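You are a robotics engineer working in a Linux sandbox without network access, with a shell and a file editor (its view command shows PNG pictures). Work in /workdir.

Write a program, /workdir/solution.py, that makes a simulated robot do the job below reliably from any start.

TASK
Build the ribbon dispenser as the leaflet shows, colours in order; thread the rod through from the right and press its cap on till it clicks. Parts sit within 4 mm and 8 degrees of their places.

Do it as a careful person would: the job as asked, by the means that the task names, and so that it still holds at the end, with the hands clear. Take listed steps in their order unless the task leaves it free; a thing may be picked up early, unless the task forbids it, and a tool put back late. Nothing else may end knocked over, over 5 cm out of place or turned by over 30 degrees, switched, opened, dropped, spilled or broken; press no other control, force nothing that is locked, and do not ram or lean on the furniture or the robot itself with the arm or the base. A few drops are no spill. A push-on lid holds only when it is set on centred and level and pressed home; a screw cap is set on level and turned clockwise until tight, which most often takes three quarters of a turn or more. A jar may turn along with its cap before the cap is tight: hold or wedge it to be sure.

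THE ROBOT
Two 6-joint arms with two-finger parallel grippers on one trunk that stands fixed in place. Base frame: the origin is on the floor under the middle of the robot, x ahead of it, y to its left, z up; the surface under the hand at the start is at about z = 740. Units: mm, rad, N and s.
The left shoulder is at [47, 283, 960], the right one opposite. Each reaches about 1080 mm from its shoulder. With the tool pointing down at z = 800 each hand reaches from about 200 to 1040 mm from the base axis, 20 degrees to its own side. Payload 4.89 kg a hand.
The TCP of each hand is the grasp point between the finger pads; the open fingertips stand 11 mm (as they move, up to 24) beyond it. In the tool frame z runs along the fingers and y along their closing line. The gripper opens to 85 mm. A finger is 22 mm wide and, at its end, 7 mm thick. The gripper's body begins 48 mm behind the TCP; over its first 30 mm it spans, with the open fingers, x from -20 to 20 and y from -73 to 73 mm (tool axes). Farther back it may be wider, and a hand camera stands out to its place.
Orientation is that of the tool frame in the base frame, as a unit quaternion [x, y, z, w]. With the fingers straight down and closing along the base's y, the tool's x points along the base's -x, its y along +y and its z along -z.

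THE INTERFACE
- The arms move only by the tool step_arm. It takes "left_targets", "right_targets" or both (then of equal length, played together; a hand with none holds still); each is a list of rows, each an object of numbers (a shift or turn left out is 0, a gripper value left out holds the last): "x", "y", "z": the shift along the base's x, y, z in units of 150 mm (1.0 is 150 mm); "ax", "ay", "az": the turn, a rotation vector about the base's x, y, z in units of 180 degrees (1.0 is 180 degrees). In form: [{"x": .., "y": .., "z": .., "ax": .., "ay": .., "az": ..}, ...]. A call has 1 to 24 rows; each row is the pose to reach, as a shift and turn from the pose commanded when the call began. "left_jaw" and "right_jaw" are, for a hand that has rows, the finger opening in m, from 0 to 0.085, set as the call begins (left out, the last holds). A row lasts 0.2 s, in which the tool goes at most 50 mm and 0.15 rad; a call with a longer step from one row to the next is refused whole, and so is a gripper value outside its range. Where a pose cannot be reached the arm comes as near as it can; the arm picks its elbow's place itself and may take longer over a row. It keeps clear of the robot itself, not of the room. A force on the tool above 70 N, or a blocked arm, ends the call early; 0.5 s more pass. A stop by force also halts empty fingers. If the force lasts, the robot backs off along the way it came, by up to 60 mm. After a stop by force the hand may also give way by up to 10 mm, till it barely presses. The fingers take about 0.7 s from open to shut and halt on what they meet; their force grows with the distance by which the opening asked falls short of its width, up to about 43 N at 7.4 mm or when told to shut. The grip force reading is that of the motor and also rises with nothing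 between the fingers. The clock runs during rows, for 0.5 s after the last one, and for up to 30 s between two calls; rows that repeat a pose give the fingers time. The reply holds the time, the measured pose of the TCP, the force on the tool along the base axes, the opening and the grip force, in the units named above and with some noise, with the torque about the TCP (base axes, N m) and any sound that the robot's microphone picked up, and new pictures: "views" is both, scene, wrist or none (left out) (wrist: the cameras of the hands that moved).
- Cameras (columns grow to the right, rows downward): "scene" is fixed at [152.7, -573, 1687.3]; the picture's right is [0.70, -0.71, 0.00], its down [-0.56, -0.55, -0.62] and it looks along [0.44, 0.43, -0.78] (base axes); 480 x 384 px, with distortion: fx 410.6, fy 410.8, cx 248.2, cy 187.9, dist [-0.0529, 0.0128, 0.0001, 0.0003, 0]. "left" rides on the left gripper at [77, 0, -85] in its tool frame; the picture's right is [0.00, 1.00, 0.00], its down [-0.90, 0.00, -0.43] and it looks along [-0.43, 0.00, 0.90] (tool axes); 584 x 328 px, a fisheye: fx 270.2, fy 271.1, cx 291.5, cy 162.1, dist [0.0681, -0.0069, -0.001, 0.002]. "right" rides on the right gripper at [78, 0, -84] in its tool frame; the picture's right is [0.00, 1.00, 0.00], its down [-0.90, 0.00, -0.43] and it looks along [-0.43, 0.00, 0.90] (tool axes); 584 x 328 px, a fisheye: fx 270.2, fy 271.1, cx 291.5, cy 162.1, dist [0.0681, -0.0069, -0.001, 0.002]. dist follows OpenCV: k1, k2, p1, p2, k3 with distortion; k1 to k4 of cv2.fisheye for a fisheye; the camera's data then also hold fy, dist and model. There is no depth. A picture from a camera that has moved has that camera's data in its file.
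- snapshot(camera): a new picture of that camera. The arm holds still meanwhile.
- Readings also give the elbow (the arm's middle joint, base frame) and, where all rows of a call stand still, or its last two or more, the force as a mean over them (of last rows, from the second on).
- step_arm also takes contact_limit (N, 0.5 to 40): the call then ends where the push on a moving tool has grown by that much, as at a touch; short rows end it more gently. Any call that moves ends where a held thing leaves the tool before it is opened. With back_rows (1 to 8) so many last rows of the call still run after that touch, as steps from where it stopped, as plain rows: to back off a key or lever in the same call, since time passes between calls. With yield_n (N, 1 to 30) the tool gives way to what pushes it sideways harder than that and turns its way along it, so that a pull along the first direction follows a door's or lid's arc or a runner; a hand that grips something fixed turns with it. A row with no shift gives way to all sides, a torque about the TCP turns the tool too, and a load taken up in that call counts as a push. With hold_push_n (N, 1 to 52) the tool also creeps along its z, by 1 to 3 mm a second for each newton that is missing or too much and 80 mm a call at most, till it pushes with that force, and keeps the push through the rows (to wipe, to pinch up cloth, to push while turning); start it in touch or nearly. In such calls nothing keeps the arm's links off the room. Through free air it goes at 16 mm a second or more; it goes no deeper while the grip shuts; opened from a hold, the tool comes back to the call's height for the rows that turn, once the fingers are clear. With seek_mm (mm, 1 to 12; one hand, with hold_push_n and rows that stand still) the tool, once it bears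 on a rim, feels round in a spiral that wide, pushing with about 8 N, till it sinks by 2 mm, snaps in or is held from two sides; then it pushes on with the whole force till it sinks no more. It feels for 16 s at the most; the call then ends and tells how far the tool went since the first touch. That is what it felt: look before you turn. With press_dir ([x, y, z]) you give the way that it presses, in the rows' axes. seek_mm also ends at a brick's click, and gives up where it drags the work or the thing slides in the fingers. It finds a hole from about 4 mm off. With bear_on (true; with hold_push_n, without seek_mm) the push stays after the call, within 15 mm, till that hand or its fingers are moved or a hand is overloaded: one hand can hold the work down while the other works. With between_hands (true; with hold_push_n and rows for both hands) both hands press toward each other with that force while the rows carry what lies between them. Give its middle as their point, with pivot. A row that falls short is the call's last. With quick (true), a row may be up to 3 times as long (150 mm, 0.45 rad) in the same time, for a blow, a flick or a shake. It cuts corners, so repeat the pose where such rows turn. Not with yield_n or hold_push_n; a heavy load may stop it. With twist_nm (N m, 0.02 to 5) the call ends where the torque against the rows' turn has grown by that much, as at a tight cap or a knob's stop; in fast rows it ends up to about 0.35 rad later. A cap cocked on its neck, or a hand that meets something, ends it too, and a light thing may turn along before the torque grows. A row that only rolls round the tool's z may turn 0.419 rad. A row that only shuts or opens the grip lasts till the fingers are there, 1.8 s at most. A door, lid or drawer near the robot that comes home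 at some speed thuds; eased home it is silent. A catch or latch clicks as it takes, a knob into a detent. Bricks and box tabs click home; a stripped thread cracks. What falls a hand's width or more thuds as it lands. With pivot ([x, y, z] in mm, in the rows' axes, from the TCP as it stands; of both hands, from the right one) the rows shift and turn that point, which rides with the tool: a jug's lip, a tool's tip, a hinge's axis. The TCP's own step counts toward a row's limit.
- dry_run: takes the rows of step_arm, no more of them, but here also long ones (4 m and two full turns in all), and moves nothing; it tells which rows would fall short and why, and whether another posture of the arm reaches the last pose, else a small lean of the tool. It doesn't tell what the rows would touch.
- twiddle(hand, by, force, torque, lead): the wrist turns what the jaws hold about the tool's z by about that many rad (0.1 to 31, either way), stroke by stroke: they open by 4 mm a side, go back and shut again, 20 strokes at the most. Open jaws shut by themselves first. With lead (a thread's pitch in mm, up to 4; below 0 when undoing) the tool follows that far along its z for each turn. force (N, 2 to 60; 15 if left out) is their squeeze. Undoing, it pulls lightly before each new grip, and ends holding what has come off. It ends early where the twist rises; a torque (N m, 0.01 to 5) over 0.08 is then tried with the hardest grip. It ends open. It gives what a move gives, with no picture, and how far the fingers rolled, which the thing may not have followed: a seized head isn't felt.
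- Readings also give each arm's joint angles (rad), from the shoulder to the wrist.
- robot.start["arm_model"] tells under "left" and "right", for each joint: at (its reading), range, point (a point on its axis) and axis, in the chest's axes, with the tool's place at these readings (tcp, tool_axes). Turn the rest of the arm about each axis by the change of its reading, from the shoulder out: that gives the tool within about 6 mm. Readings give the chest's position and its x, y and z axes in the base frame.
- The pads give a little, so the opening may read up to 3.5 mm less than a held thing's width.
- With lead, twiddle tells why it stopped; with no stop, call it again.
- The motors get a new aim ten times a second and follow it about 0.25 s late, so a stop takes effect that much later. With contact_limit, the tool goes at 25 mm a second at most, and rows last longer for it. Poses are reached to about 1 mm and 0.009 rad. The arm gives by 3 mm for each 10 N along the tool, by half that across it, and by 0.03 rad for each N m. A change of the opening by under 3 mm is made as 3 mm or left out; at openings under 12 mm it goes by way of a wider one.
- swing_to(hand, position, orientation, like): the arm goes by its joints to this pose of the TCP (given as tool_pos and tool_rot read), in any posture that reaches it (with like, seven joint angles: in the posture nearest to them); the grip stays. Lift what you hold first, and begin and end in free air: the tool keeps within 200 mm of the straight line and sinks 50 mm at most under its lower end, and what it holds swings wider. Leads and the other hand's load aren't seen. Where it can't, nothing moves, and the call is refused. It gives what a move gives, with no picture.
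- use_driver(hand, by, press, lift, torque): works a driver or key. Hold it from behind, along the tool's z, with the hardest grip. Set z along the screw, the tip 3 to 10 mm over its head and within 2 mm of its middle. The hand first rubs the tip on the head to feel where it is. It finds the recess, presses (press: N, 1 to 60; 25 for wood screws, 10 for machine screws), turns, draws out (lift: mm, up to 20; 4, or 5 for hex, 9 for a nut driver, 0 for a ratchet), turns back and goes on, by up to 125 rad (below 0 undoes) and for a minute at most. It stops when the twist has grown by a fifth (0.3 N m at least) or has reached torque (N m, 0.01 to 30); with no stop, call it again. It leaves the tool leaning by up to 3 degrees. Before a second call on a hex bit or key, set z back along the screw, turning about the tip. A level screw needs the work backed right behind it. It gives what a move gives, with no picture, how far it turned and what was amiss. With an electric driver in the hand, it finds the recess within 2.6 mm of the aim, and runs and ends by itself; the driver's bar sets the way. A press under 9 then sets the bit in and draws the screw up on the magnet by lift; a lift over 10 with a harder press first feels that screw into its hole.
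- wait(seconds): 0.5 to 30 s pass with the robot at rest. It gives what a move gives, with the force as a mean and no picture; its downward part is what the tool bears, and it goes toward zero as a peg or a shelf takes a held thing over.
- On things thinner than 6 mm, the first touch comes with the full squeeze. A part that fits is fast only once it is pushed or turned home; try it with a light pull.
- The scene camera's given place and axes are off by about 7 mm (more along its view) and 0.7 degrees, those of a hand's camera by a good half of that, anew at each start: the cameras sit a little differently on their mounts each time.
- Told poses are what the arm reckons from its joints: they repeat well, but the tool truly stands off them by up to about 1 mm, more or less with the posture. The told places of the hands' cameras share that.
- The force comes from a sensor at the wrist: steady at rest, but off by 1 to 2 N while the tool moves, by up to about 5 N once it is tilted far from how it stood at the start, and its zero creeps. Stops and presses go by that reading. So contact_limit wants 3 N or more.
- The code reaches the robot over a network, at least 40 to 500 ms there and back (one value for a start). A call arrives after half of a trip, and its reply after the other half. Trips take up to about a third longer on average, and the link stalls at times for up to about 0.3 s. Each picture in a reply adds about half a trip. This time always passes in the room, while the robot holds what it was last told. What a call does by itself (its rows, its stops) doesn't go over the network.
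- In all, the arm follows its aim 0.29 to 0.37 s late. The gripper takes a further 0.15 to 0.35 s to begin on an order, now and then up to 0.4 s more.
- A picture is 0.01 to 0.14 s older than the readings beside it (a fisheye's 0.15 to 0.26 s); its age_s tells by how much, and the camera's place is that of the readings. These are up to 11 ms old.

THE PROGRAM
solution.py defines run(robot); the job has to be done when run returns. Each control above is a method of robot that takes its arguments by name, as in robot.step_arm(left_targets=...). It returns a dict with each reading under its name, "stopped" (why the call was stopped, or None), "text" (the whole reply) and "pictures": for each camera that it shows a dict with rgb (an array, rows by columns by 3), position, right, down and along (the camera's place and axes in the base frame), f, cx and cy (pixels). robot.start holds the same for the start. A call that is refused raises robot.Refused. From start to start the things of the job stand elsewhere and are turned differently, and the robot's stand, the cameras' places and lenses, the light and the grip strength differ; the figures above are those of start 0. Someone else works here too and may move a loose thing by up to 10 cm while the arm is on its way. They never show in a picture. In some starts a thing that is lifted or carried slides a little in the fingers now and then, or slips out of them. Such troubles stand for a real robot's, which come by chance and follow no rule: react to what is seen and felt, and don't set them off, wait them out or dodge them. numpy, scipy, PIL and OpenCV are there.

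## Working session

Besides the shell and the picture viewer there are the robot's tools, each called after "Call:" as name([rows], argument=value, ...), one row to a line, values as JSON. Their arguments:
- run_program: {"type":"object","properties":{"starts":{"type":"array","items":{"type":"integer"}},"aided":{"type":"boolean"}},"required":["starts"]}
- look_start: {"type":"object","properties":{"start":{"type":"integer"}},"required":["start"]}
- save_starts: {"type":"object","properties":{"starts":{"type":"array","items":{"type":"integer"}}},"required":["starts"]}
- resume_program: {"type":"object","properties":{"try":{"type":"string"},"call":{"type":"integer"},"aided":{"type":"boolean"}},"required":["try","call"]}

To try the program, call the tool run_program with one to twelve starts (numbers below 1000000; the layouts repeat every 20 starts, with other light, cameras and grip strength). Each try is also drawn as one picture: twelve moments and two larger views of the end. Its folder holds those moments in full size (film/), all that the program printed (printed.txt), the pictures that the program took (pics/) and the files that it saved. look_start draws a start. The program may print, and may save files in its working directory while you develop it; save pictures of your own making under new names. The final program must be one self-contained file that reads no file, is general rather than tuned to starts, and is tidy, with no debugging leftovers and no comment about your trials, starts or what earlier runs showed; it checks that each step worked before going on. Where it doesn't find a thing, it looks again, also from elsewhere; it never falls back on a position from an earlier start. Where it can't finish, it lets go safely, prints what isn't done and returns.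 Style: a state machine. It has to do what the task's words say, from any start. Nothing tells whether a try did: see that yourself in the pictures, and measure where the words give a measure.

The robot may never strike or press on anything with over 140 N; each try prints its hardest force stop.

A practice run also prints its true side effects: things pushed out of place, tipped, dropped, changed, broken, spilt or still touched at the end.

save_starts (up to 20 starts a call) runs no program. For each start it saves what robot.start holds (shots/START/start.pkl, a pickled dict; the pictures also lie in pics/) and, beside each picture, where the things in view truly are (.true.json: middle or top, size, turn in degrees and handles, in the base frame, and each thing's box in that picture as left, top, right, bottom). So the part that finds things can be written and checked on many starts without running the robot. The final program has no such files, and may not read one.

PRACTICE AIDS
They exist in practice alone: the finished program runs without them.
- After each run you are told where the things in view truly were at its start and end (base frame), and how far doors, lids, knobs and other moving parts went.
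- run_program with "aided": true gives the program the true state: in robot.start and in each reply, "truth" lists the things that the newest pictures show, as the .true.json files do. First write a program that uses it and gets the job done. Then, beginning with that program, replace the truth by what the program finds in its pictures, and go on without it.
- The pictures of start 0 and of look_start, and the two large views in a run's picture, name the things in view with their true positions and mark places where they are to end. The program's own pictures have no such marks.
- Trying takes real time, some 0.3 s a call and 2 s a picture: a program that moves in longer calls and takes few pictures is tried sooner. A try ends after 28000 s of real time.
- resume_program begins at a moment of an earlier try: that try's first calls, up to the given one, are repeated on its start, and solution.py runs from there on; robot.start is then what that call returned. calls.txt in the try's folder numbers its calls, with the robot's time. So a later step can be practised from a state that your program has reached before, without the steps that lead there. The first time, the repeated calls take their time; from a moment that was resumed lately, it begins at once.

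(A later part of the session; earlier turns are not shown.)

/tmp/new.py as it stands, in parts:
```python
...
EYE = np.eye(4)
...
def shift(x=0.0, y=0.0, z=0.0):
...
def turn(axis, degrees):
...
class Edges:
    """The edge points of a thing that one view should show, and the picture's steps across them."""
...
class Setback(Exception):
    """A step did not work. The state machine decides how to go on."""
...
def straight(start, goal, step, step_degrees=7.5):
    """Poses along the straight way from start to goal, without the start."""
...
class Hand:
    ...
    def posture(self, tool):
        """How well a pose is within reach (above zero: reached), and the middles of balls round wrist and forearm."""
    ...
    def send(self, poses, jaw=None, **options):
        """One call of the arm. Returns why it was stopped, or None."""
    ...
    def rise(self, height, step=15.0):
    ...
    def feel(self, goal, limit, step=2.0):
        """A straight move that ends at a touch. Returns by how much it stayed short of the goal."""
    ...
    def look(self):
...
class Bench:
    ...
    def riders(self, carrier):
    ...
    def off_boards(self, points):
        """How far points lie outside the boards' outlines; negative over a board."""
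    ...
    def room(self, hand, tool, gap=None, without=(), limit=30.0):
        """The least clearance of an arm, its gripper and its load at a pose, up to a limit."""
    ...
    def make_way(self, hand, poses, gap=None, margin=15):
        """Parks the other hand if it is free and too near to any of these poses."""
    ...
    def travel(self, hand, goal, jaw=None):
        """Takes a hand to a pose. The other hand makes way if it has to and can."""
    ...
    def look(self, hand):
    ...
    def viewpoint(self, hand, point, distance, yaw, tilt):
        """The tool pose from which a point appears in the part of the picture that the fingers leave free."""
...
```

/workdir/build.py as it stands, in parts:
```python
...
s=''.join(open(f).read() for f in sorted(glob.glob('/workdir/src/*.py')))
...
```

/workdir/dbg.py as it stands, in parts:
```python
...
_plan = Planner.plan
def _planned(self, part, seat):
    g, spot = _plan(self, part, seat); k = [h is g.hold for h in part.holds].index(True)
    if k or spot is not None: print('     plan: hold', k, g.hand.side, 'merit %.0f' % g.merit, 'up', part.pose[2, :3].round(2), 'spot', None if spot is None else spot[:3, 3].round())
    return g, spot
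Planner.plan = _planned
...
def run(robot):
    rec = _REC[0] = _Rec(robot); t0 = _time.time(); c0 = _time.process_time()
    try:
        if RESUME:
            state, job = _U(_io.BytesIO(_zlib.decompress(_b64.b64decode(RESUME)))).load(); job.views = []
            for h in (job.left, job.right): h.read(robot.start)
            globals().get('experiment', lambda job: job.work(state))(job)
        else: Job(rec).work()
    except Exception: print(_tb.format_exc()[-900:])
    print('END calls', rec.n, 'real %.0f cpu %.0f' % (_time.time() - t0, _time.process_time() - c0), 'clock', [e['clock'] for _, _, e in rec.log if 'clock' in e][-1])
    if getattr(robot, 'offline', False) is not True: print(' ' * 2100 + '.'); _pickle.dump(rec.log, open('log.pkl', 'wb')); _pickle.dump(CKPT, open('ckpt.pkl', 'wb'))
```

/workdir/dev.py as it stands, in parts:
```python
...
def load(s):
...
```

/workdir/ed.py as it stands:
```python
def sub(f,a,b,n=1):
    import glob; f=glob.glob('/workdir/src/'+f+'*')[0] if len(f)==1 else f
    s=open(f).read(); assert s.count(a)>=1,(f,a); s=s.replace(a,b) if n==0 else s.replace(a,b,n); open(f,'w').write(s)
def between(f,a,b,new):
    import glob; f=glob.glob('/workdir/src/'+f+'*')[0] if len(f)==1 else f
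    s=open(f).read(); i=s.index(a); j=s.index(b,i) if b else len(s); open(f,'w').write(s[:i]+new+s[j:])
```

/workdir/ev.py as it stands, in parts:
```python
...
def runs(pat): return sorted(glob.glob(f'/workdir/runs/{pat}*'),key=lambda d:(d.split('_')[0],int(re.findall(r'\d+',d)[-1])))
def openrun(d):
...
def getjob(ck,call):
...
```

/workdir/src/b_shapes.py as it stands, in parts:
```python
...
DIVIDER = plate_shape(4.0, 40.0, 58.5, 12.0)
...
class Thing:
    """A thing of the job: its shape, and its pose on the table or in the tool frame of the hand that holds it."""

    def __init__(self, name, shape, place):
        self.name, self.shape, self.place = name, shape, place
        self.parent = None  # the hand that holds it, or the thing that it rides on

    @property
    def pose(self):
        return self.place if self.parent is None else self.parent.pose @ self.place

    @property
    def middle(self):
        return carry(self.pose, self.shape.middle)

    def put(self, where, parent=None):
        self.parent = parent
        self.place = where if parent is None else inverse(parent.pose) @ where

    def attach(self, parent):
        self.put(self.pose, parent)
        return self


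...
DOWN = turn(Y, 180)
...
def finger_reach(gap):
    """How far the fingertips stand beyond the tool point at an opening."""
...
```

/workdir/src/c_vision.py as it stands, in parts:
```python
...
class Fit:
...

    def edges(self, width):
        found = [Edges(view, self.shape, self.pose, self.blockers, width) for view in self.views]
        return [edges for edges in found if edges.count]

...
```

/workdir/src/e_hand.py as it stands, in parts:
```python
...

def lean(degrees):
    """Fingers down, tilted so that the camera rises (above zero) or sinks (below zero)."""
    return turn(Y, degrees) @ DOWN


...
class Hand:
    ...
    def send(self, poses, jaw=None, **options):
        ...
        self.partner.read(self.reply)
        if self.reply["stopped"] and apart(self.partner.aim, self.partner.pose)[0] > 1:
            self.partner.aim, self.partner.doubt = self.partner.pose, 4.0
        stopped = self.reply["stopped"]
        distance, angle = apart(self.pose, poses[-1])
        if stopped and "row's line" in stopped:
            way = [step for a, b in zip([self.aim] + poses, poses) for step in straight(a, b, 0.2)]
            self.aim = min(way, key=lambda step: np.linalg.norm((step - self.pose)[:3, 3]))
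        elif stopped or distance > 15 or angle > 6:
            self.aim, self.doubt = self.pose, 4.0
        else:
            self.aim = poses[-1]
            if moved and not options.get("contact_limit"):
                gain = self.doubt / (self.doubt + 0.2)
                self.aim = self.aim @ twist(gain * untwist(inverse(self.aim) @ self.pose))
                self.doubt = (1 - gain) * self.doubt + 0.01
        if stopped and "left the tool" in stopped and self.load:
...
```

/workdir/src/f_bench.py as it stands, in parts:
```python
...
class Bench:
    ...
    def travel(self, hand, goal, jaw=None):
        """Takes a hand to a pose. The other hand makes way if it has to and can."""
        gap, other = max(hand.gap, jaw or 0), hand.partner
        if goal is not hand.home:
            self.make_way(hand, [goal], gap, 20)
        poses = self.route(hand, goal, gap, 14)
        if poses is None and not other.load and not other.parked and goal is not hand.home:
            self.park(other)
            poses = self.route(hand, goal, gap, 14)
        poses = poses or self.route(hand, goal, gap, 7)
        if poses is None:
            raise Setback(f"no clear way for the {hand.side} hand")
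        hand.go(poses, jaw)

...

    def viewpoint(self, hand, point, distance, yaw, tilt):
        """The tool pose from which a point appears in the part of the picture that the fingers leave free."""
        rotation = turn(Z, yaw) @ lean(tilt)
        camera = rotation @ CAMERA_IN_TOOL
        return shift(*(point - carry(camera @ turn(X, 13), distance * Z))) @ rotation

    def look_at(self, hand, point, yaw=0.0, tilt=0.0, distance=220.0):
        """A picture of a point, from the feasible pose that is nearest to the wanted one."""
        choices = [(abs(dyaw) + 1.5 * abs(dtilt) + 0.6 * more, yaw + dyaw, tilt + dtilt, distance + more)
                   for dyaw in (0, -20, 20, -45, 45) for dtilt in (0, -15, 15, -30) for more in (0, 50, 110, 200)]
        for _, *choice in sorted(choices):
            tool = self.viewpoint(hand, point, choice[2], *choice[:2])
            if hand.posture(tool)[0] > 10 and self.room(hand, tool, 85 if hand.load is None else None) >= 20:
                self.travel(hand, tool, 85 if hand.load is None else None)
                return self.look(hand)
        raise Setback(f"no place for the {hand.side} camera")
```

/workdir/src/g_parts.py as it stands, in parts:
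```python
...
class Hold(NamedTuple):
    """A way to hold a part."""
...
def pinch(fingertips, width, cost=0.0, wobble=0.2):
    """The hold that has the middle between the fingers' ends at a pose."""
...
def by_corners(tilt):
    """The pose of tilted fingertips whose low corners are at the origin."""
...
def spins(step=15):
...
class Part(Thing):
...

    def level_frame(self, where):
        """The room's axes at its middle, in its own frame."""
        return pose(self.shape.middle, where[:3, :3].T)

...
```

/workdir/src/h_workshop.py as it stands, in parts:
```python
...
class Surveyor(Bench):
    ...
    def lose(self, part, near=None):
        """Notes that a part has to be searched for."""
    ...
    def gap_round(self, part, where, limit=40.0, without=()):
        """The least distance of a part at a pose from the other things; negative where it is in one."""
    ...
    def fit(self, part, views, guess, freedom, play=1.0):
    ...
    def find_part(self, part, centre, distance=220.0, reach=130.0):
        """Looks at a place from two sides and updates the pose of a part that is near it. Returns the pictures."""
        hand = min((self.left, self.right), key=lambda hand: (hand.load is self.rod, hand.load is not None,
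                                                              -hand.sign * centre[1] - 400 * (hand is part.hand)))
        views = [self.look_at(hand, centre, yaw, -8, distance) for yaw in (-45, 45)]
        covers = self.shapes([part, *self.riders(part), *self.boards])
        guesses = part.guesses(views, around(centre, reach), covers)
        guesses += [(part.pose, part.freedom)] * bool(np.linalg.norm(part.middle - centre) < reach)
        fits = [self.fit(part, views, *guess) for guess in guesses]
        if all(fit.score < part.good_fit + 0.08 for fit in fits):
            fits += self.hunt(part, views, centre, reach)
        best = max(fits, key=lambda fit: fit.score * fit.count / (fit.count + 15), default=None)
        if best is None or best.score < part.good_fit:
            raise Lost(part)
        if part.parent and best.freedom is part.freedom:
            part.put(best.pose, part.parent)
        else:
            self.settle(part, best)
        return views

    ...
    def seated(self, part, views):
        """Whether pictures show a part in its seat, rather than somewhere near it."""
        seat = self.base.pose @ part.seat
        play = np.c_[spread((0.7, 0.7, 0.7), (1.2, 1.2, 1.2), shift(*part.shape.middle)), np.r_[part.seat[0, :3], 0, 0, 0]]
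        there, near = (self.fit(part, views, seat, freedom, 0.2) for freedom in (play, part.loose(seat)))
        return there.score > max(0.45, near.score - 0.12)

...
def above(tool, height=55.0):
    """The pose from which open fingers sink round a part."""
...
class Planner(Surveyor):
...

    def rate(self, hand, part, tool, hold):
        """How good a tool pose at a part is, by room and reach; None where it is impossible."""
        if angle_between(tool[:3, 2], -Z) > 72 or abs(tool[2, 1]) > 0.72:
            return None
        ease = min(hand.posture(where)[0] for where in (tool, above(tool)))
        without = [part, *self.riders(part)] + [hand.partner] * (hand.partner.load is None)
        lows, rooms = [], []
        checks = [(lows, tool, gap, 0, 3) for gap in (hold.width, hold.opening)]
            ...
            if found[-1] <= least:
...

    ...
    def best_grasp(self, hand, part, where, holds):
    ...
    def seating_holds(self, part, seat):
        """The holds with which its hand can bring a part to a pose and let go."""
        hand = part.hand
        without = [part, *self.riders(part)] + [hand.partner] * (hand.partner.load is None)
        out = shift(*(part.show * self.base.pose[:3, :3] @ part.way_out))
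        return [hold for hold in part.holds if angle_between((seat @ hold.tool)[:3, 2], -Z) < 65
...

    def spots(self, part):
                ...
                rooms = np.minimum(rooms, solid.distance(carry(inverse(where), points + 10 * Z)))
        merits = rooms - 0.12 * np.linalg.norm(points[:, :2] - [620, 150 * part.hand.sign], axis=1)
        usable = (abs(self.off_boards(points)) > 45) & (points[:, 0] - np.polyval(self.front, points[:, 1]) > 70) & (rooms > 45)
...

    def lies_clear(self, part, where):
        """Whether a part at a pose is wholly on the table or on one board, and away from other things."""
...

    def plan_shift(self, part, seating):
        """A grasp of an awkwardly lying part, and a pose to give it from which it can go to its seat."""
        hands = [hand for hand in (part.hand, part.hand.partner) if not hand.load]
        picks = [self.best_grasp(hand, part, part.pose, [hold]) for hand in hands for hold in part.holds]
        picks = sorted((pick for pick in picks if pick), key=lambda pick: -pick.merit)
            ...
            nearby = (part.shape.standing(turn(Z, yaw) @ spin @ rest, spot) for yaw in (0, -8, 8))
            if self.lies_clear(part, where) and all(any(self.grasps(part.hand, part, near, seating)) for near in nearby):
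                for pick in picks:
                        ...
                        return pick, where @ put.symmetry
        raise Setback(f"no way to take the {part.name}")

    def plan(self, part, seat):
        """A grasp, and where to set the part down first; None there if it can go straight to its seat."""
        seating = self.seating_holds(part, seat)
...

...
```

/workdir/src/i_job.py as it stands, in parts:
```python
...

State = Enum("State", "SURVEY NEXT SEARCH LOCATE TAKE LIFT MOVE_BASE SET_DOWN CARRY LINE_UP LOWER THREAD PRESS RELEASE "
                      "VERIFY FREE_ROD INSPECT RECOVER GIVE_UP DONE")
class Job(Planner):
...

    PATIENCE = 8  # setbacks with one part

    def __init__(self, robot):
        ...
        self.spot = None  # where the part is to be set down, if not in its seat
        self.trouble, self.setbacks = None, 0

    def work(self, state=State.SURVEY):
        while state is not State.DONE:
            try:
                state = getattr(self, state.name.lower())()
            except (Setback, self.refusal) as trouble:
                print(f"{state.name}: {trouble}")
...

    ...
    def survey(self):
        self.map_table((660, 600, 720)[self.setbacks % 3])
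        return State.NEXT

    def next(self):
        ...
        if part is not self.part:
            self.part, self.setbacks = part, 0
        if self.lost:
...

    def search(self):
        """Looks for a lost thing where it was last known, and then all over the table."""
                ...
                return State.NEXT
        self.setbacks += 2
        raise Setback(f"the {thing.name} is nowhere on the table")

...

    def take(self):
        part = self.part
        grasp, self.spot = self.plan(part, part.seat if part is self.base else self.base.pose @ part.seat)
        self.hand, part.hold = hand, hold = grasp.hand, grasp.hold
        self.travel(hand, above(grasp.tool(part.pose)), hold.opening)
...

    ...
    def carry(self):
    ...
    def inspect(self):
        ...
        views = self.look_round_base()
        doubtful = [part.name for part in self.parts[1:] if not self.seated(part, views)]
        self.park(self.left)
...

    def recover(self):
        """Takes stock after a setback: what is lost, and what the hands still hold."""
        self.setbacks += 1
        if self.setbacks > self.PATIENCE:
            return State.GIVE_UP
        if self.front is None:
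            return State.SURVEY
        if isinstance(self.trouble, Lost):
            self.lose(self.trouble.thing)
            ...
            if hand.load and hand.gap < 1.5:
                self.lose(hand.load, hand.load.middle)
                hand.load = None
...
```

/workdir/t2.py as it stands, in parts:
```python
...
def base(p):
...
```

```bash
cd /workdir && python - <<'E'
from ed import *
sub('e','''def lean(degrees):''','''class NoWay(Setback):
    """No clear way leads to a pose."""


def lean(degrees):''')
sub('e','''        elif stopped or distance > 15 or angle > 6:''','''        elif stopped or distance > 15 or angle > 6 or "hold_push_n" in options:''')
sub('f','''raise Setback(f"no clear way for the {hand.side} hand")''','''raise NoWay(f"no clear way for the {hand.side} hand")''')
sub('f','''        for _, *choice in sorted(choices):
            tool = self.viewpoint(hand, point, choice[2], *choice[:2])
            if hand.posture(tool)[0] > 10 and self.room(hand, tool, 85 if hand.load is None else None) >= 20:
                self.travel(hand, tool, 85 if hand.load is None else None)
                return self.look(hand)
        raise Setback(f"no place for the {hand.side} camera")''','''        jaw = None if hand.load else 85
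        for _, *choice in sorted(choices):
            tool = self.viewpoint(hand, point, *choice)
            if hand.posture(tool)[0] > 10 and self.room(hand, tool, jaw) >= 20:
                with suppress(NoWay):
                    self.travel(hand, tool, jaw)
                    return self.look(hand)
        raise NoWay(f"no place for the {hand.side} camera")''')
sub('f','def viewpoint(self, hand, point, distance, yaw, tilt):','def viewpoint(self, point, yaw, tilt, distance):')
sub('f','self.viewpoint(hand, point, *choice)','self.viewpoint(point, *choice)')
sub('c','''    def edges(self, width):
        found = [Edges(view, self.shape''','''    @property
    def merit(self):
        """The score, lessened where few edges bear it out."""
        return self.score * self.count / (self.count + 15)

    def edges(self, width):
        found = [Edges(view, self.shape''')
sub('h','key=lambda fit: fit.score * fit.count / (fit.count + 15), default=None','key=lambda fit: fit.merit, default=None')
sub('h','return there.score > max(0.45, near.score - 0.12)','return there.score > 0.45 and there.merit > near.merit - 0.12')
between('h','    def lies_clear(self','    def plan_shift','''    def clearance(self, part, where):
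        """How far a part at a pose is from other things, and from the edges of the table and the boards."""
        skin = carry(where, part.shape.skin)
        off = self.off_boards(skin)
        return min(max(off.min() + 12, 16 - off.max()), (skin[:, 0] - np.polyval(self.front, skin[:, 1])).min() - 10,
                   self.gap_round(part, where, 40, self.boards))

    def free_hands(self, part):
        return [hand for hand in (part.hand, part.hand.partner) if not hand.load]

''')
sub('h','''        hands = [hand for hand in (part.hand, part.hand.partner) if not hand.load]
        picks = [self.best_grasp(hand, part, part.pose, [hold]) for hand in hands for hold in part.holds]''','''        picks = [self.best_grasp(hand, part, part.pose, [hold]) for hand in self.free_hands(part) for hold in part.holds]''')
sub('h','''            if self.lies_clear(part, where) and all(''','''            if self.clearance(part, where) >= 20 and all(''')
sub('h','''        raise Setback(f"no way to take the {part.name}")

''','''        return None, None

    def plan_drag(self, part):
        """For a part that no hold can reach: a hand, the pose at which its shut fingers bear on it, and a way out."""
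        raised = shift(z=3) @ part.pose
        least = min(self.gap_round(part, raised), 0) - 1
        ways = [shift(*(length * spin[:3, 0])) for spin in spins(20) for length in (35, 70)]
        ways = [way for way in ways if all(self.gap_round(part, step @ raised, 1) > least for step in straight(EYE, way, 6))]
        ways.sort(key=lambda way: 0.1 * part.remoteness(carry(way, part.middle)) - self.clearance(part, way @ part.pose))
        for way, hand, spin in product(ways, self.free_hands(part), spins(30)):
            tool = shift(*part.middle) @ spin @ DOWN @ shift(z=-finger_reach(0))
            if all(hand.posture(step)[0] > 5 and self.room(hand, step, 0, self.movable(hand, part), 2) > 1
                   for step in straight(above(tool), tool, 15) + straight(tool, way @ tool, 10)):
                return hand, tool, way
        raise Setback(f"no way to take the {part.name}")

''')
sub('h','''"""A grasp, and where to set the part down first; None there if it can go straight to its seat."""''','''"""A grasp, if there is one, and where to set the part down first, if it cannot go straight to its seat."""''')
sub('h','''        without = [part, *self.riders(part)] + [hand.partner] * (hand.partner.load is None)
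        lows, rooms = [], []''','''        without, lows, rooms = self.movable(hand, part), [], []''')
sub('h','''        hand = part.hand
        without = [part, *self.riders(part)] + [hand.partner] * (hand.partner.load is None)
''','''        hand, without = part.hand, self.movable(part.hand, part)
''')
sub('h','''    def rate(self, hand''','''    def movable(self, hand, part):
        """What is no obstacle to a hand that goes for a part."""
        return [part, *self.riders(part)] + [hand.partner] * (hand.partner.load is None)

    def rate(self, hand''')
sub('h','''0.12 * np.linalg.norm(points[:, :2] - [620, 150 * part.hand.sign], axis=1)''','''0.12 * part.remoteness(points)''')
sub('g','''    def level_frame(self''','''    def remoteness(self, points):
        """How far points are from where its hand works best."""
        return np.linalg.norm(points[..., :2] - [620, 150 * self.hand.sign], axis=-1)

    def level_frame(self''')
sub('i','LOCATE TAKE LIFT','LOCATE DRAG TAKE LIFT')
sub('i','''    PATIENCE = 8  # setbacks with one part''','''    PATIENCE = 16  # grasps and setbacks, for one part''')
sub('i','self.trouble, self.setbacks = None, 0','self.trouble, self.attempts = None, 0')
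sub('i','''        while state is not State.DONE:
            try:''','''        while state is not State.DONE:
            if self.attempts > self.PATIENCE and state is State.NEXT:
                state = State.GIVE_UP
            try:''')
sub('i','self.setbacks % 3','self.attempts % 3')
sub('i','self.part, self.setbacks = part, 0','self.part, self.attempts = part, 0')
sub('i','self.setbacks += 2','self.attempts += 5')
sub('i','''        self.setbacks += 1
        if self.setbacks > self.PATIENCE:
            return State.GIVE_UP
        if self.front is None:
            return State.SURVEY
''','''        self.attempts += 1
        if self.attempts > 2 * self.PATIENCE:
            return State.GIVE_UP
        if self.front is None:
            return State.SURVEY
''')
sub('i','self.lose(hand.load, hand.load.middle)','self.lose(hand.load)')
sub('i','''    def take(self):
        part = self.part
        grasp, self.spot = self.plan(part, part.seat if part is self.base else self.base.pose @ part.seat)
''','''    def drag(self):
        """Draws a part into the open under the tips of the shut fingers."""
        part = self.part
        hand, tool, way = self.plan_drag(part)
        self.travel(hand, above(tool), 0)
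        self.make_way(hand, [tool, way @ tool], margin=8)
        hand.feel(shift(z=-3) @ tool, 3, 2)
        hand.send(straight(hand.aim, way @ hand.aim, 3.5), hold_push_n=4)
        hand.rise(55)
        part.put(way @ part.pose)
        self.lose(part)
        return State.NEXT

    def take(self):
        part = self.part
        self.attempts += 1
        grasp, self.spot = self.plan(part, part.seat if part is self.base else self.base.pose @ part.seat)
        if grasp is None:
            return State.DRAG
''')
sub('i','''        doubtful = [part.name for part in self.parts[1:] if not self.seated(part, views)]''','''        in_sight = [part for part in self.parts[1:] if part.shape is not DIVIDER]
        doubtful = [part.name for part in in_sight if not self.seated(part, views)]''')
sub('dbg.py','''    g, spot = _plan(self, part, seat); k''','''    g, spot = _plan(self, part, seat)
    if g is None: print('     plan: none, up', part.pose[2, :3].round(2), part.middle.round()); return g, spot
    k''')
sub('dbg.py',"job.views = []\n","job.views = []; job.attempts = 0\n")
sub('dbg.py',"if k or spot is not None:","if k > (part is self.rod) or spot is not None:")
E
python build.py resume 016_start12 61
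```

```text
2103 lines
```

Call:
resume_program(try="016_start12", call=61, aided=true)

```text
start 12: the program ran to its end; ended at 925 s after 214 calls; force stops 0; side effects: none; picture: runs/017_start12/film.png
truly, at the start (base frame, mm): dispenser base middle [629.0, -96.0, 758.0], turned -76.0 degrees; end plate middle [606.0, 245.0, 776.0], turned -89.0 degrees; end plate middle [607.0, 184.0, 776.0], turned -89.0 degrees; plywood divider middle [686.0, 246.0, 773.0], turned -89.0 degrees; plywood divider middle [687.0, 192.0, 773.0], turned -89.0 degrees; plywood divider middle [687.0, 138.0, 773.0], turned -89.0 degrees; plywood divider middle [688.0, 84.0, 773.0], turned -89.0 degrees; taped ribbon roll middle [413.0, -467.0, 752.0], turned -138.0 degrees; taped ribbon roll middle [550.0, -350.0, 766.0], turned -32.0 degrees; taped ribbon roll middle [659.0, -583.0, 752.0], turned -61.0 degrees; taped ribbon roll middle [627.0, -457.0, 766.0], turned -52.0 degrees; taped ribbon roll middle [640.0, -264.0, 760.0], turned 98.0 degrees; headed rod middle [478.0, -405.0, 768.0], turned -93.0 degrees; ribbon guide middle [431.0, 160.0, 748.0], turned -101.0 degrees; rod cap middle [550.0, 196.0, 764.0], turned -126.0 degrees; ribbon board middle [580.0, -404.0, 755.0], turned -90.0 degrees
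truly, at the end (base frame, mm): dispenser base middle [591.0, -81.0, 758.0], turned -90.0 degrees; end plate middle [606.0, 245.0, 776.0], turned -89.0 degrees; end plate middle [671.0, 19.0, 756.0], turned -180.0 degrees; plywood divider middle [686.0, 246.0, 773.0], turned -89.0 degrees; plywood divider middle [687.0, 192.0, 773.0], turned -89.0 degrees; plywood divider middle [687.0, 138.0, 773.0], turned -89.0 degrees; plywood divider middle [688.0, 84.0, 773.0], turned -89.0 degrees; taped ribbon roll middle [413.0, -467.0, 752.0], turned -138.0 degrees; taped ribbon roll middle [550.0, -350.0, 766.0], turned -32.0 degrees; taped ribbon roll middle [659.0, -583.0, 752.0], turned -61.0 degrees; taped ribbon roll middle [627.0, -457.0, 766.0], turned -52.0 degrees; taped ribbon roll middle [640.0, -264.0, 760.0], turned 98.0 degrees; headed rod middle [478.0, -405.0, 768.0], turned -93.0 degrees; ribbon guide middle [431.0, 160.0, 748.0], turned -101.0 degrees; rod cap middle [550.0, 196.0, 764.0], turned -126.0 degrees; ribbon board middle [580.0, -404.0, 755.0], turned -90.0 degrees
 sc 0.83 n275 d[0.3, -0.3, 0.1] r[-0.4, 0.4, -1.5] err [0.1, 0.7, -1.5] tilt 113 dyaw -0.5
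#208 TAKE end plate
     plan: none, up [ 0.92 -0.01 -0.39] [671.  20. 754.]
#208 DRAG end plate
#213 GIVE_UP end plate
Not done: end plate, end plate, divider, divider, divider, divider, white roll, green roll, red roll, yellow roll, purple roll, rod, cap, guide
END calls 214 real 550 cpu 196 clock 925.0
                                                                                                                                                                                                                                                                                                                                                                                                                                                                                                                                                                                                                                                                                                                                                                                                                                                                                                                                                                                                                                                                                                                                                                                                                                                                                                                                                                                                                                                                                                                                                                                                                                                                                                                                                                                                                                                                                                                                                                                                                                                                                                                                                                             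       .
```

```bash
cd /workdir && python - <<'E'
import pickle,glob,numpy as np
log=pickle.load(open('runs/017_start12/log.pkl','rb'))
for i,(n,k,e) in enumerate(log[:20]):
    rows=k.get('left_targets') or [{}]
    print(i,{a:b for a,b in k.items() if 'targets' not in a},len(rows),[round(150*rows[-1].get(a,0),1) for a in 'xyz'],e['left_tool_pos'],e['left_contact_force'],e['left_finger_gap'],str(e.get('stopped'))[:100])
print(log[3][2]['text'][:600])
E
grep -v '^ *f' runs/017_start12/printed.txt | head -20; grep 'plan: none' runs/017_start12/printed.txt
```

```text
0 {} 1 [0, 0, 0] [675.2, 29.1, 888.6] [0.6, -0.2, 0.3] 85.0 None
1 {'left_jaw': 0.0} 7 [-7.8, -8.3, -54.8] [667.6, 21.0, 833.3] [0.5, -0.3, 0.6] 0.0 None
2 {'contact_limit': 3} 20 [0.0, -0.1, -39.9] [668.1, 21.1, 793.9] [0.1, 0.2, 0.8] 0.0 None
3 {'contact_limit': 3} 9 [0.0, -0.0, -18.0] [668.3, 21.0, 789.9] [1.3, -0.2, 1.2] 0.0 stopped in row 5 (left hand): the force on the tool changed by as much as was asked; the commanded p
4 {'hold_push_n': 4} 11 [32.9, -12.0, 0.0] [700.7, 8.9, 775.8] [0.1, 0.5, -0.3] 0.0 None
5 {} 4 [0.0, 0.0, 55.0] [700.6, 9.0, 831.1] [0.3, 0.2, 0.4] 0.0 None
6 {'left_jaw': 0.085} 7 [-9.8, 9.4, 108.0] [690.9, 18.4, 939.0] [0.3, 0.4, 0.6] 84.7 None
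7 {'views': 'wrist'} 2 [0.0, 0.0, 0.0] [691.1, 18.3, 939.1] [0.5, 0.0, 0.4] 84.7 None
8 {'left_jaw': 0.085} 13 [-0.0, -19.4, 0.1] [690.6, -1.3, 939.2] [0.9, 0.1, 0.5] 84.7 None
9 {'views': 'wrist'} 2 [0.0, 0.0, 0.0] [690.5, -1.5, 939.2] [1.2, 0.5, 0.5] 84.7 None
10 {'left_jaw': 0.085} 12 [-15.4, 14.3, -51.0] [675.4, 12.5, 888.2] [-0.3, -0.4, 0.3] 84.7 None
11 {'views': 'wrist'} 2 [0.0, 0.0, 0.0] [675.5, 12.4, 888.2] [0.0, -0.2, 0.7] 84.7 None
12 {'left_jaw': 0.085} 13 [-0.0, 15.4, -0.0] [675.5, 28.7, 887.7] [0.4, -0.3, 0.6] 84.7 None
13 {'views': 'wrist'} 2 [0.0, 0.0, 0.0] [675.4, 28.5, 887.5] [0.5, -0.3, 0.2] 84.7 None
14 {'left_jaw': 0.0} 7 [-7.4, -7.8, -54.5] [668.1, 20.7, 833.1] [0.6, 0.1, 0.6] 0.0 None
15 {'contact_limit': 3} 20 [-0.0, -0.0, -39.9] [668.1, 20.6, 793.7] [0.5, 0.7, 0.6] 0.0 None
16 {'contact_limit': 3} 9 [-0.0, -0.0, -18.0] [668.4, 20.7, 790.2] [0.9, -0.1, 0.9] 0.0 stopped in row 4 (left hand): the force on the tool changed by as much as was asked; the commanded p
17 {'hold_push_n': 4} 11 [32.9, -12.0, 0.0] [701.1, 8.8, 776.4] [0.2, 0.2, -0.4] 0.0 None
18 {} 4 [0.0, 0.0, 55.0] [701.0, 8.8, 831.0] [0.2, 0.0, 0.3] 0.0 None
19 {'left_jaw': 0.085} 7 [-9.9, 9.6, 108.1] [690.9, 18.9, 939.3] [0.2, -0.2, -0.3] 85.0 None
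clock: 198.3
left_tool_pos: [668.3, 21.0, 789.9]
left_tool_rot: [-0.001, 1.0, 0.001, -0.001]
left_contact_force: [1.3, -0.2, 1.2]
left_wrist_torque: [0.0, 0.07, 0.01]
left_finger_gap: 0.0
left_finger_force: 16.8
left_joint angles: [0.396, 0.778, 0.0, 1.421, 2.197, 1.571, 0.398]
left_elbow: [332.9, 299.1, 1263.0]
right_tool_pos: [500.0, -480.3, 1040.3]
right_tool_rot: [0.0, 1.0, 0.001, 0.001]
right_contact_force: [-0.4, 0.2, 0.1]
right_wrist_torque: [-0.03, -0.07, 0.0]
right_finger_gap: 85.0
right_finger_force: 0.0
right_joint angles: [-0.443, -0.133, 0.0, 1.958, 1.826, 1.569, -0.443]
right_elb
#0 TAKE end plate
     plan: none, up [ 0.91 -0.   -0.41] [668.  21. 755.]
#0 DRAG end plate
#5 SEARCH end plate
#9 LOCATE end plate
#13 TAKE end plate
     plan: none, up [ 0.91 -0.01 -0.41] [668.  21. 755.]
#13 DRAG end plate
#18 SEARCH end plate
#22 LOCATE end plate
#26 TAKE end plate
     plan: none, up [ 0.91 -0.   -0.41] [668.  21. 755.]
#26 DRAG end plate
#31 SEARCH end plate
#35 LOCATE end plate
#39 TAKE end plate
     plan: none, up [ 0.91 -0.   -0.41] [668.  21. 755.]
#39 DRAG end plate
#44 SEARCH end plate
#48 LOCATE end plate
     plan: none, up [ 0.91 -0.   -0.41] [668.  21. 755.]
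     plan: none, up [ 0.91 -0.01 -0.41] [668.  21. 755.]
     plan: none, up [ 0.91 -0.   -0.41] [668.  21. 755.]
     plan: none, up [ 0.91 -0.   -0.41] [668.  21. 755.]
     plan: none, up [ 0.91 -0.01 -0.41] [668.  20. 755.]
     plan: none, up [ 0.91 -0.01 -0.41] [669.  20. 755.]
     plan: none, up [ 0.91 -0.01 -0.41] [669.  20. 755.]
     plan: none, up [ 0.91 -0.01 -0.4 ] [669.  20. 755.]
     plan: none, up [ 0.91 -0.01 -0.4 ] [669.  20. 755.]
     plan: none, up [ 0.92 -0.01 -0.4 ] [669.  20. 755.]
     plan: none, up [ 0.92 -0.01 -0.4 ] [669.  20. 755.]
     plan: none, up [ 0.92 -0.01 -0.4 ] [670.  20. 755.]
     plan: none, up [ 0.92 -0.01 -0.4 ] [670.  20. 754.]
     plan: none, up [ 0.92 -0.01 -0.4 ] [670.  20. 755.]
     plan: none, up [ 0.92 -0.01 -0.39] [670.  20. 755.]
     plan: none, up [ 0.92 -0.02 -0.39] [671.  20. 754.]
     plan: none, up [ 0.92 -0.01 -0.39] [671.  20. 754.]
```

```bash
cd /workdir && cat > ex/drag.py <<'E'

def experiment(job):
    job.drag(); job.search(); print('after drag', job.part.middle.round(1))
    job.part.put(job.part.pose)
    job.work(State.LOCATE) if False else None
    job.find_part(job.part, job.part.middle)
    job.parts = job.parts[:job.parts.index(job.part) + 1]
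    job.work(State.LOCATE)
E
python build.py resume 016_start6 122 exp ex/drag.py
cat > t27.py <<'E'
from ev import *
log,ck=openrun(runs('016_start12')[0]); s,job=getjob(ck,61); p=job.part
print(p.pose, job.gap_round(p,p.pose))
for z in (8,14,21,28,35):
  for extra in (18,12,8):
    Hold.opening=property(lambda s:min(s.width+extra,85)); out=[]
    for (i,spin),tilt,sink in product(enumerate(spins(180)),(62,45,-45,25,-25,0),(3,-.5)):
        ft=turn(Y,90)@spin@shift(z=-sink-4)@by_corners(tilt)
        for side in p.symmetries:
            h=pinch(side@shift(z=z)@ft,50,0,1.5)
            g=job.best_grasp(job.left,p,p.pose,[h])
            if g: out.append((i,tilt,sink,round(g.merit)))
    print(z,extra,sorted(set(out)))
E
python t27.py
```

```text
2111 lines
[[  0.41   0.     0.91 638.71]
 [  0.    -1.     0.    20.55]
 [  0.91  -0.    -0.41 768.26]
 [  0.     0.     0.     1.  ]] -1.387717983695211
8 18 []
8 12 []
8 8 []
14 18 [(0, 25, -0.5, 12), (0, 25, 3, 7), (0, 45, -0.5, 17), (0, 45, 3, 9), (0, 62, -0.5, 13), (1, -45, -0.5, 23), (1, -45, 3, 15), (1, -25, -0.5, 19), (1, -25, 3, 14)]
14 12 [(0, 25, -0.5, 15), (0, 25, 3, 10), (0, 45, -0.5, 16), (0, 45, 3, 7), (0, 62, -0.5, 12), (1, -45, -0.5, 22), (1, -45, 3, 13), (1, -25, -0.5, 22), (1, -25, 3, 17)]
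14 8 [(0, 25, -0.5, 15), (0, 25, 3, 10), (0, 45, -0.5, 15), (0, 45, 3, 6), (0, 62, -0.5, 12), (1, -45, -0.5, 21), (1, -45, 3, 13), (1, -25, -0.5, 22), (1, -25, 3, 17)]
21 18 [(0, 45, -0.5, 17), (0, 62, -0.5, 15), (1, -45, -0.5, 23)]
21 12 [(0, 25, -0.5, 6), (0, 45, -0.5, 16), (0, 62, -0.5, 15), (1, -45, -0.5, 23), (1, -25, -0.5, 13)]
21 8 [(0, 25, -0.5, 9), (0, 45, -0.5, 16), (0, 62, -0.5, 15), (1, -45, -0.5, 22), (1, -25, -0.5, 16)]
28 18 []
28 12 []
28 8 []
35 18 []
35 12 []
35 8 []
```

Call:
resume_program(try="016_start6", call=122, aided=true)

```text
start 6: the program ran to its end; ended at 656 s after 120 calls; force stops 0; side effects: none; picture: runs/018_start6/film.png
truly, at the start (base frame, mm): dispenser base middle [563.0, 50.0, 758.0], turned 150.0 degrees; end plate middle [633.0, 469.0, 776.0], turned -98.0 degrees; end plate middle [624.0, 408.0, 776.0], turned -98.0 degrees; plywood divider middle [712.0, 458.0, 773.0], turned -98.0 degrees; plywood divider middle [704.0, 404.0, 773.0], turned -98.0 degrees; plywood divider middle [697.0, 351.0, 773.0], turned -98.0 degrees; plywood divider middle [690.0, 297.0, 773.0], turned -98.0 degrees; taped ribbon roll middle [661.0, -375.0, 752.0], turned -132.0 degrees; taped ribbon roll middle [580.0, -150.0, 766.0], turned -94.0 degrees; taped ribbon roll middle [745.0, -267.0, 759.0], turned 147.0 degrees; taped ribbon roll middle [574.0, -240.0, 766.0], turned -94.0 degrees; taped ribbon roll middle [738.0, 5.0, 752.0], turned 103.0 degrees; headed rod middle [490.0, -190.0, 768.0], turned -97.0 degrees; ribbon guide middle [419.0, 276.0, 753.0], turned -102.0 degrees; rod cap middle [569.0, 371.0, 764.0], turned 93.0 degrees; ribbon board middle [592.0, -196.0, 755.0], turned -94.0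 degrees
truly, at the end (base frame, mm): dispenser base middle [603.0, 57.0, 758.0], turned -90.0 degrees; end plate middle [612.0, 138.0, 784.0], turned -91.0 degrees; end plate middle [611.0, -26.0, 784.0], turned -90.0 degrees; plywood divider middle [712.0, 458.0, 773.0], turned -98.0 degrees; plywood divider middle [704.0, 404.0, 773.0], turned -98.0 degrees; plywood divider middle [611.0, 73.0, 781.0], turned -91.0 degrees; plywood divider middle [612.0, 105.0, 781.0], turned -90.0 degrees; taped ribbon roll middle [661.0, -375.0, 752.0], turned -132.0 degrees; taped ribbon roll middle [580.0, -150.0, 766.0], turned -94.0 degrees; taped ribbon roll middle [745.0, -267.0, 759.0], turned 147.0 degrees; taped ribbon roll middle [574.0, -240.0, 766.0], turned -94.0 degrees; taped ribbon roll middle [738.0, 5.0, 752.0], turned 103.0 degrees; headed rod middle [490.0, -190.0, 768.0], turned -97.0 degrees; ribbon guide middle [419.0, 276.0, 753.0], turned -102.0 degrees; rod cap middle [569.0, 371.0, 764.0], turned 93.0 degrees; satin petal box middle [460.0, -605.0, 755.0], turned -91.0 degrees
f99 #119 plate v2 sc 0.78 n212 d[0.2, -0.5, -0.3] r[-0.3, 0.2, 0.5] err [-0.9, 1.0, -0.6] tilt 0 dyaw 0.1
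     f100 #119 plate v2 sc 0.84 n183 d[0.6, -0.4, 0.1] r[-0.4, -0.3, -0.1] err [-0.6, 0.9, -0.2] tilt 0 dyaw 0.5
     f101 #119 plate v2 sc 0.84 n183 d[0.8, -0.7, 0.1] r[-0.8, -0.5, -0.1] err [-0.7, 0.8, -0.2] tilt 0 dyaw 0.5
The dispenser is built.
END calls 120 real 255 cpu 64 clock 655.7
                                                                                                                                                                                                                                                                                                                                                                                                                                                                                                                                                                                                                                                                                                                                                                                                                                                                                                                                                                                                                                                                                                                                                                                                                                                                                                                                                                                                                                                                                                                                                                                                                                                                                                                                                                                                                                                                                                                                                                                                                                                                                                                                                                                    .
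```

```bash
cd /workdir && grep -v 'sc 0.[0-5]' runs/018_start6/printed.txt | cut -c1-150 | head -90; python - <<'E'
import pickle,glob,numpy as np
log=pickle.load(open('runs/018_start6/log.pkl','rb'))
for i,(n,k,e) in enumerate(log[:7]):
    rows=k.get('left_targets') or [{}]
    print(i,{a:b for a,b in k.items() if 'targets' not in a},len(rows),[round(150*rows[-1].get(a,0),1) for a in 'xyz'],e['left_tool_pos'],e['left_contact_force'],e['left_finger_gap'],str(e.get('stopped'))[:100])
E
```

```text
#0 DRAG divider
#5 SEARCH divider
     f1 #9 divider v2 sc 0.88 n208 d[-0.5, -0.8, -0.2] r[-0.4, 0.1, -0.4] err [-1.2, 0.3, 0.5] tilt 90 dyaw -45.3
     f3 #9 divider v2 sc 0.91 n166 d[-0.4, -14.0, 2.9] r[-22.1, 0.1, -0.3] err [-1.2, 0.4, 0.7] tilt 90 dyaw -32.9
     f4 #9 divider v2 sc 0.91 n166 d[-0.4, 12.2, 2.8] r[21.1, 0.2, -0.2] err [-1.3, 0.3, 0.7] tilt 90 dyaw -26.9
     f5 #9 divider v2 sc 0.91 n166 d[-0.4, -26.1, 9.3] r[-43.6, 0.0, -0.4] err [-1.2, 0.4, 0.7] tilt 90 dyaw -31.9
     f6 #9 divider v2 sc 0.64 n101 d[0.3, 3.0, -1.7] r[-0.8, 0.4, 3.0] err [35.0, 7.3, -1.3] tilt 0 dyaw 89.7
     f13 #9 divider v2 sc 0.84 n228 d[2.8, -6.2, -12.6] r[-14.3, -27.1, 11.1] err [-1.6, 0.3, 1.5] tilt 90 dyaw 6.4
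     f15 #9 divider v2 sc 0.91 n166 d[-0.0, -0.0, -0.2] r[-0.1, 0.0, 0.0] err [-1.1, 0.4, 0.0] tilt 90 dyaw -32.0
after drag [668.9 332.4 756. ]
     f16 #13 divider v2 sc 0.89 n167 d[0.0, 0.2, 0.1] r[0.1, -0.0, -0.0] err [-1.1, 0.6, 0.0] tilt 90 dyaw -32.0
     f17 #13 divider v2 sc 0.89 n167 d[0.0, -0.0, 0.0] r[0.0, 0.0, 0.0] err [-1.2, 0.6, 0.0] tilt 90 dyaw -32.0
#13 LOCATE divider
     f18 #17 divider v2 sc 0.89 n167 d[0.0, -0.1, -0.0] r[-0.0, -0.0, -0.0] err [-1.2, 0.5, 0.0] tilt 90 dyaw -32.0
     f19 #17 divider v2 sc 0.89 n167 d[-0.0, -0.0, 0.0] r[-0.0, 0.0, 0.0] err [-1.2, 0.5, 0.0] tilt 90 dyaw -32.0
#17 TAKE divider
     plan: hold 16 left merit -10 up [ 1. -0. -0.] spot None
     f20 #19 divider v3 sc 0.84 n259 d[0.0, -0.0, 0.3] r[0.0, -0.0, -0.0] err [-1.6, 0.5, 0.0] tilt 90 dyaw -32.0
#22 LIFT divider
#24 CARRY divider
   #25 stopped in row 9 (left hand): the held thing left the tool; the commanded pose is now the measured one ['heard: thud']
CARRY: the divider slipped out of the fingers
#25 RECOVER divider
#27 SEARCH divider
     f22 #31 divider v2 sc 0.85 n189 d[2.1, -0.0, -0.6] r[-1.2, -2.8, -18.6] err [-0.5, 0.2, -1.2] tilt 92 dyaw -1.3
     f23 #31 divider v2 sc 0.85 n191 d[-0.8, -3.2, -0.5] r[-0.4, -3.0, 11.2] err [-0.6, 0.3, -0.8] tilt 92 dyaw -1.0
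     f24 #31 divider v2 sc 0.84 n191 d[-16.4, -9.1, 5.2] r[-11.6, 20.4, -1.4] err [-0.5, 0.3, -0.7] tilt 92 dyaw -1.4
     f25 #31 divider v2 sc 0.84 n193 d[-18.3, 3.2, 5.1] r[-5.8, 23.1, -32.9] err [-0.5, 0.2, -0.9] tilt 92 dyaw -1.7
     f36 #31 divider v2 sc 0.65 n168 d[0.0, 0.7, -0.9] r[1.0, -0.0, 0.0] err [0.3, 0.5, -7.0] tilt 92 dyaw -0.1
#31 LOCATE divider
     f37 #35 divider v2 sc 0.83 n197 d[0.3, -0.1, 0.1] r[0.1, -0.2, 0.2] err [-0.7, 0.1, -0.7] tilt 92 dyaw -1.6
#35 TAKE divider
     plan: hold 12 left merit -8 up [ 0.95  0.32 -0.05] spot [852. 389. 742.]
     f39 #37 divider v3 sc 0.85 n275 d[-0.0, 0.2, 0.0] r[-0.2, 0.4, 0.1] err [-0.7, 0.3, -0.5] tilt 92 dyaw -0.5
#40 LIFT divider
#42 SET_DOWN divider
#46 LOCATE divider
     f40 #51 divider v2 sc 0.76 n217 d[-0.5, 0.4, -0.7] r[0.1, 0.2, 0.3] err [-0.7, 0.7, -0.4] tilt 90 dyaw 62.9
     f41 #51 divider v2 sc 0.76 n217 d[-0.0, 0.1, 0.1] r[0.1, 0.0, -0.0] err [-0.7, 0.7, 0.0] tilt 90 dyaw 63.0
#51 TAKE divider
     plan: hold 46 left merit -14 up [ 1.  0. -0.] spot None
     f42 #54 divider v3 sc 0.79 n307 d[0.0, 0.2, 0.4] r[0.0, 0.0, -0.0] err [-1.2, 0.5, 0.0] tilt 90 dyaw 63.0
#57 LIFT divider
#59 CARRY divider
   #61 stopped in row 4 (left hand): the held thing left the tool; the commanded pose is now the measured one ['heard: thud']
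CARRY: the divider slipped out of the fingers
#61 RECOVER divider
#63 SEARCH divider
     f60 #71 divider v2 sc 0.72 n89 d[5.8, 0.8, -4.2] r[-5.1, 1.6, 3.0] err [92.6, -151.3, 6.6] tilt 93 dyaw 9.7
     f64 #71 divider v2 sc 0.77 n67 d[4.2, -8.3, -1.3] r[-12.4, -4.0, -5.0] err [-56.9, -125.9, 39.5] tilt 93 dyaw -87.9
     f70 #71 divider v2 sc 0.67 n124 d[8.5, -5.1, -8.0] r[-4.7, -1.0, 7.7] err [75.0, -178.7, 44.6] tilt 93 dyaw 9.9
#71 LOCATE divider
     f73 #75 divider v2 sc 0.76 n234 d[0.3, 1.2, 0.5] r[3.1, -2.6, 1.7] err [0.4, 1.1, -1.3] tilt 93 dyaw -1.1
     f77 #75 divider v2 sc 0.76 n236 d[6.6, 9.2, -3.0] r[28.6, -19.4, -8.2] err [-0.1, 0.5, -0.2] tilt 93 dyaw -0.4
     f80 #75 divider v2 sc 0.76 n236 d[-13.1, -11.2, 3.0] r[-16.5, 16.8, -9.7] err [0.3, 1.0, -0.9] tilt 93 dyaw -1.1
#75 TAKE divider
     plan: hold 66 left merit -7 up [ 0.88  0.47 -0.07] spot [852. 389. 742.]
     f87 #77 divider v3 sc 0.74 n350 d[0.3, 0.5, 0.4] r[-0.1, 0.3, -0.0] err [0.1, 0.7, -0.7] tilt 93 dyaw -0.5
#80 LIFT divider
#82 SET_DOWN divider
#86 LOCATE divider
     f88 #90 divider v2 sc 0.76 n217 d[-0.1, 1.7, 0.4] r[2.1, 0.1, -0.0] err [-0.7, 0.3, -0.1] tilt 90 dyaw -24.8
     f89 #90 divider v2 sc 0.76 n217 d[-0.0, -0.1, 0.0] r[-0.1, 0.0, 0.0] err [-0.7, 0.2, 0.0] tilt 90 dyaw -24.9
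#90 TAKE divider
     plan: hold 46 left merit -13 up [ 1. -0. -0.] spot None
     f90 #93 divider v3 sc 0.79 n307 d[0.0, 0.2, 0.3] r[0.1, -0.0, -0.0] err [-1.0, 0.2, 0.0] tilt 90 dyaw -24.8
#96 LIFT divider
#98 CARRY divider
#100 LINE_UP divider
     f91 #103 base v2 sc 0.71 n545 d[1.1, -0.6, 0.0] r[-0.0, -0.0, -0.6] err [-1.9, -1.3, 0.0] tilt 0 dyaw -0.8
     f92 #103 divider v2 sc 0.82 n142 d[0.7, -0.2, -3.5] r[0.0, 0.6, 0.5] err [-0.8, -1.1, -0.3] tilt 0 dyaw 0.2
     f93 #103 divider v2 sc 0.82 n142 d[0.7, -0.2, -3.6] r[0.0, 0.6, 0.6] err [-0.8, -1.1, -0.3] tilt 0 dyaw 0.2
#105 LOWER divider
     feel short 9.2 F [-0.3 -0.3  0.9] 
     rub short 8.9 F [0.6 2.7 3.6] 
     feel short 8.8 F [0.2 0.4 1.8] 
     rub short 7.2 F [ 1.1 -0.3  0.1] 
     feel short -0.1 F [-0.1  0.1  1.4] 
#110 RELEASE divider
#112 VERIFY divider
     f94 #114 base v2 sc 0.73 n458 d[-0.1, -0.0, 0.0] r[0.0, 0.0, 0.3] err [-0.9, -1.2, 0.0] tilt 0 dyaw -0.6
     f95 #114 divider v2 sc 0.63 n165 d[-0.5, 0.3, 0.1] r[0.2, 0.4, 0.4] err [-0.5, -0.9, 0.3] tilt 0 dyaw 0.8
     f96 #114 divider v2 sc 0.64 n117 d[3.2, 2.2, 1.2] r[3.7, -0.8, 9.9] err [-0.4, -4.2, 1.4] tilt 0 dyaw 10.3
#114 INSPECT 
     f97 #119 base v2 sc 0.75 n576 d[-1.6, 0.9, -0.0] r[0.0, 0.0, 0.1] err [0.0, 0.4, 0.0] tilt 0 dyaw -0.4
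     f98 #119 plate v2 sc 0.78 n213 d[0.5, -0.2, -0.3] r[0.0, -0.1, 0.4] err [-0.8, 0.8, -0.5] tilt 0 dyaw -0.0
     f99 #119 plate v2 sc 0.78 n212 d[0.2, -0.5, -0.3] r[-0.3, 0.2, 0.5] err [-0.9, 1.0, -0.6] tilt 0 dyaw 0.1
     f100 #119 plate v2 sc 0.84 n183 d[0.6, -0.4, 0.1] r[-0.4, -0.3, -0.1] err [-0.6, 0.9, -0.2] tilt 0 dyaw 0.5
     f101 #119 plate v2 sc 0.84 n183 d[0.8, -0.7, 0.1] r[-0.8, -0.5, -0.1] err [-0.7, 0.8, -0.2] tilt 0 dyaw 0.5
The dispenser is built.
0 {} 1 [0, 0, 0] [677.1, 340.4, 889.8] [0.3, -1.2, -0.1] 85.3 None
1 {'left_jaw': 0.0} 7 [-7.6, -7.6, -55.1] [669.1, 332.1, 834.8] [1.2, -1.4, 0.0] 0.0 None
2 {'contact_limit': 3} 20 [0.0, 0.1, -38.7] [668.8, 332.2, 796.0] [0.5, -1.3, 0.6] 0.0 None
3 {'contact_limit': 3} 10 [0.0, 0.0, -19.4] [668.8, 332.5, 781.3] [-0.6, -1.2, 1.2] 0.0 stopped in row 10 (left hand): the force on the tool changed by as much as was asked; the commanded 
4 {'hold_push_n': 4} 11 [-32.9, -12.0, 0.0] [635.7, 320.6, 781.4] [2.6, -0.4, 3.3] 0.0 None
5 {} 4 [0.0, 0.0, 55.0] [635.7, 320.9, 834.9] [0.6, -1.6, 0.2] 0.0 None
6 {'left_jaw': 0.085} 7 [-9.2, 9.3, 118.2] [627.1, 329.9, 952.7] [-0.2, -1.3, -0.3] 85.3 None
```

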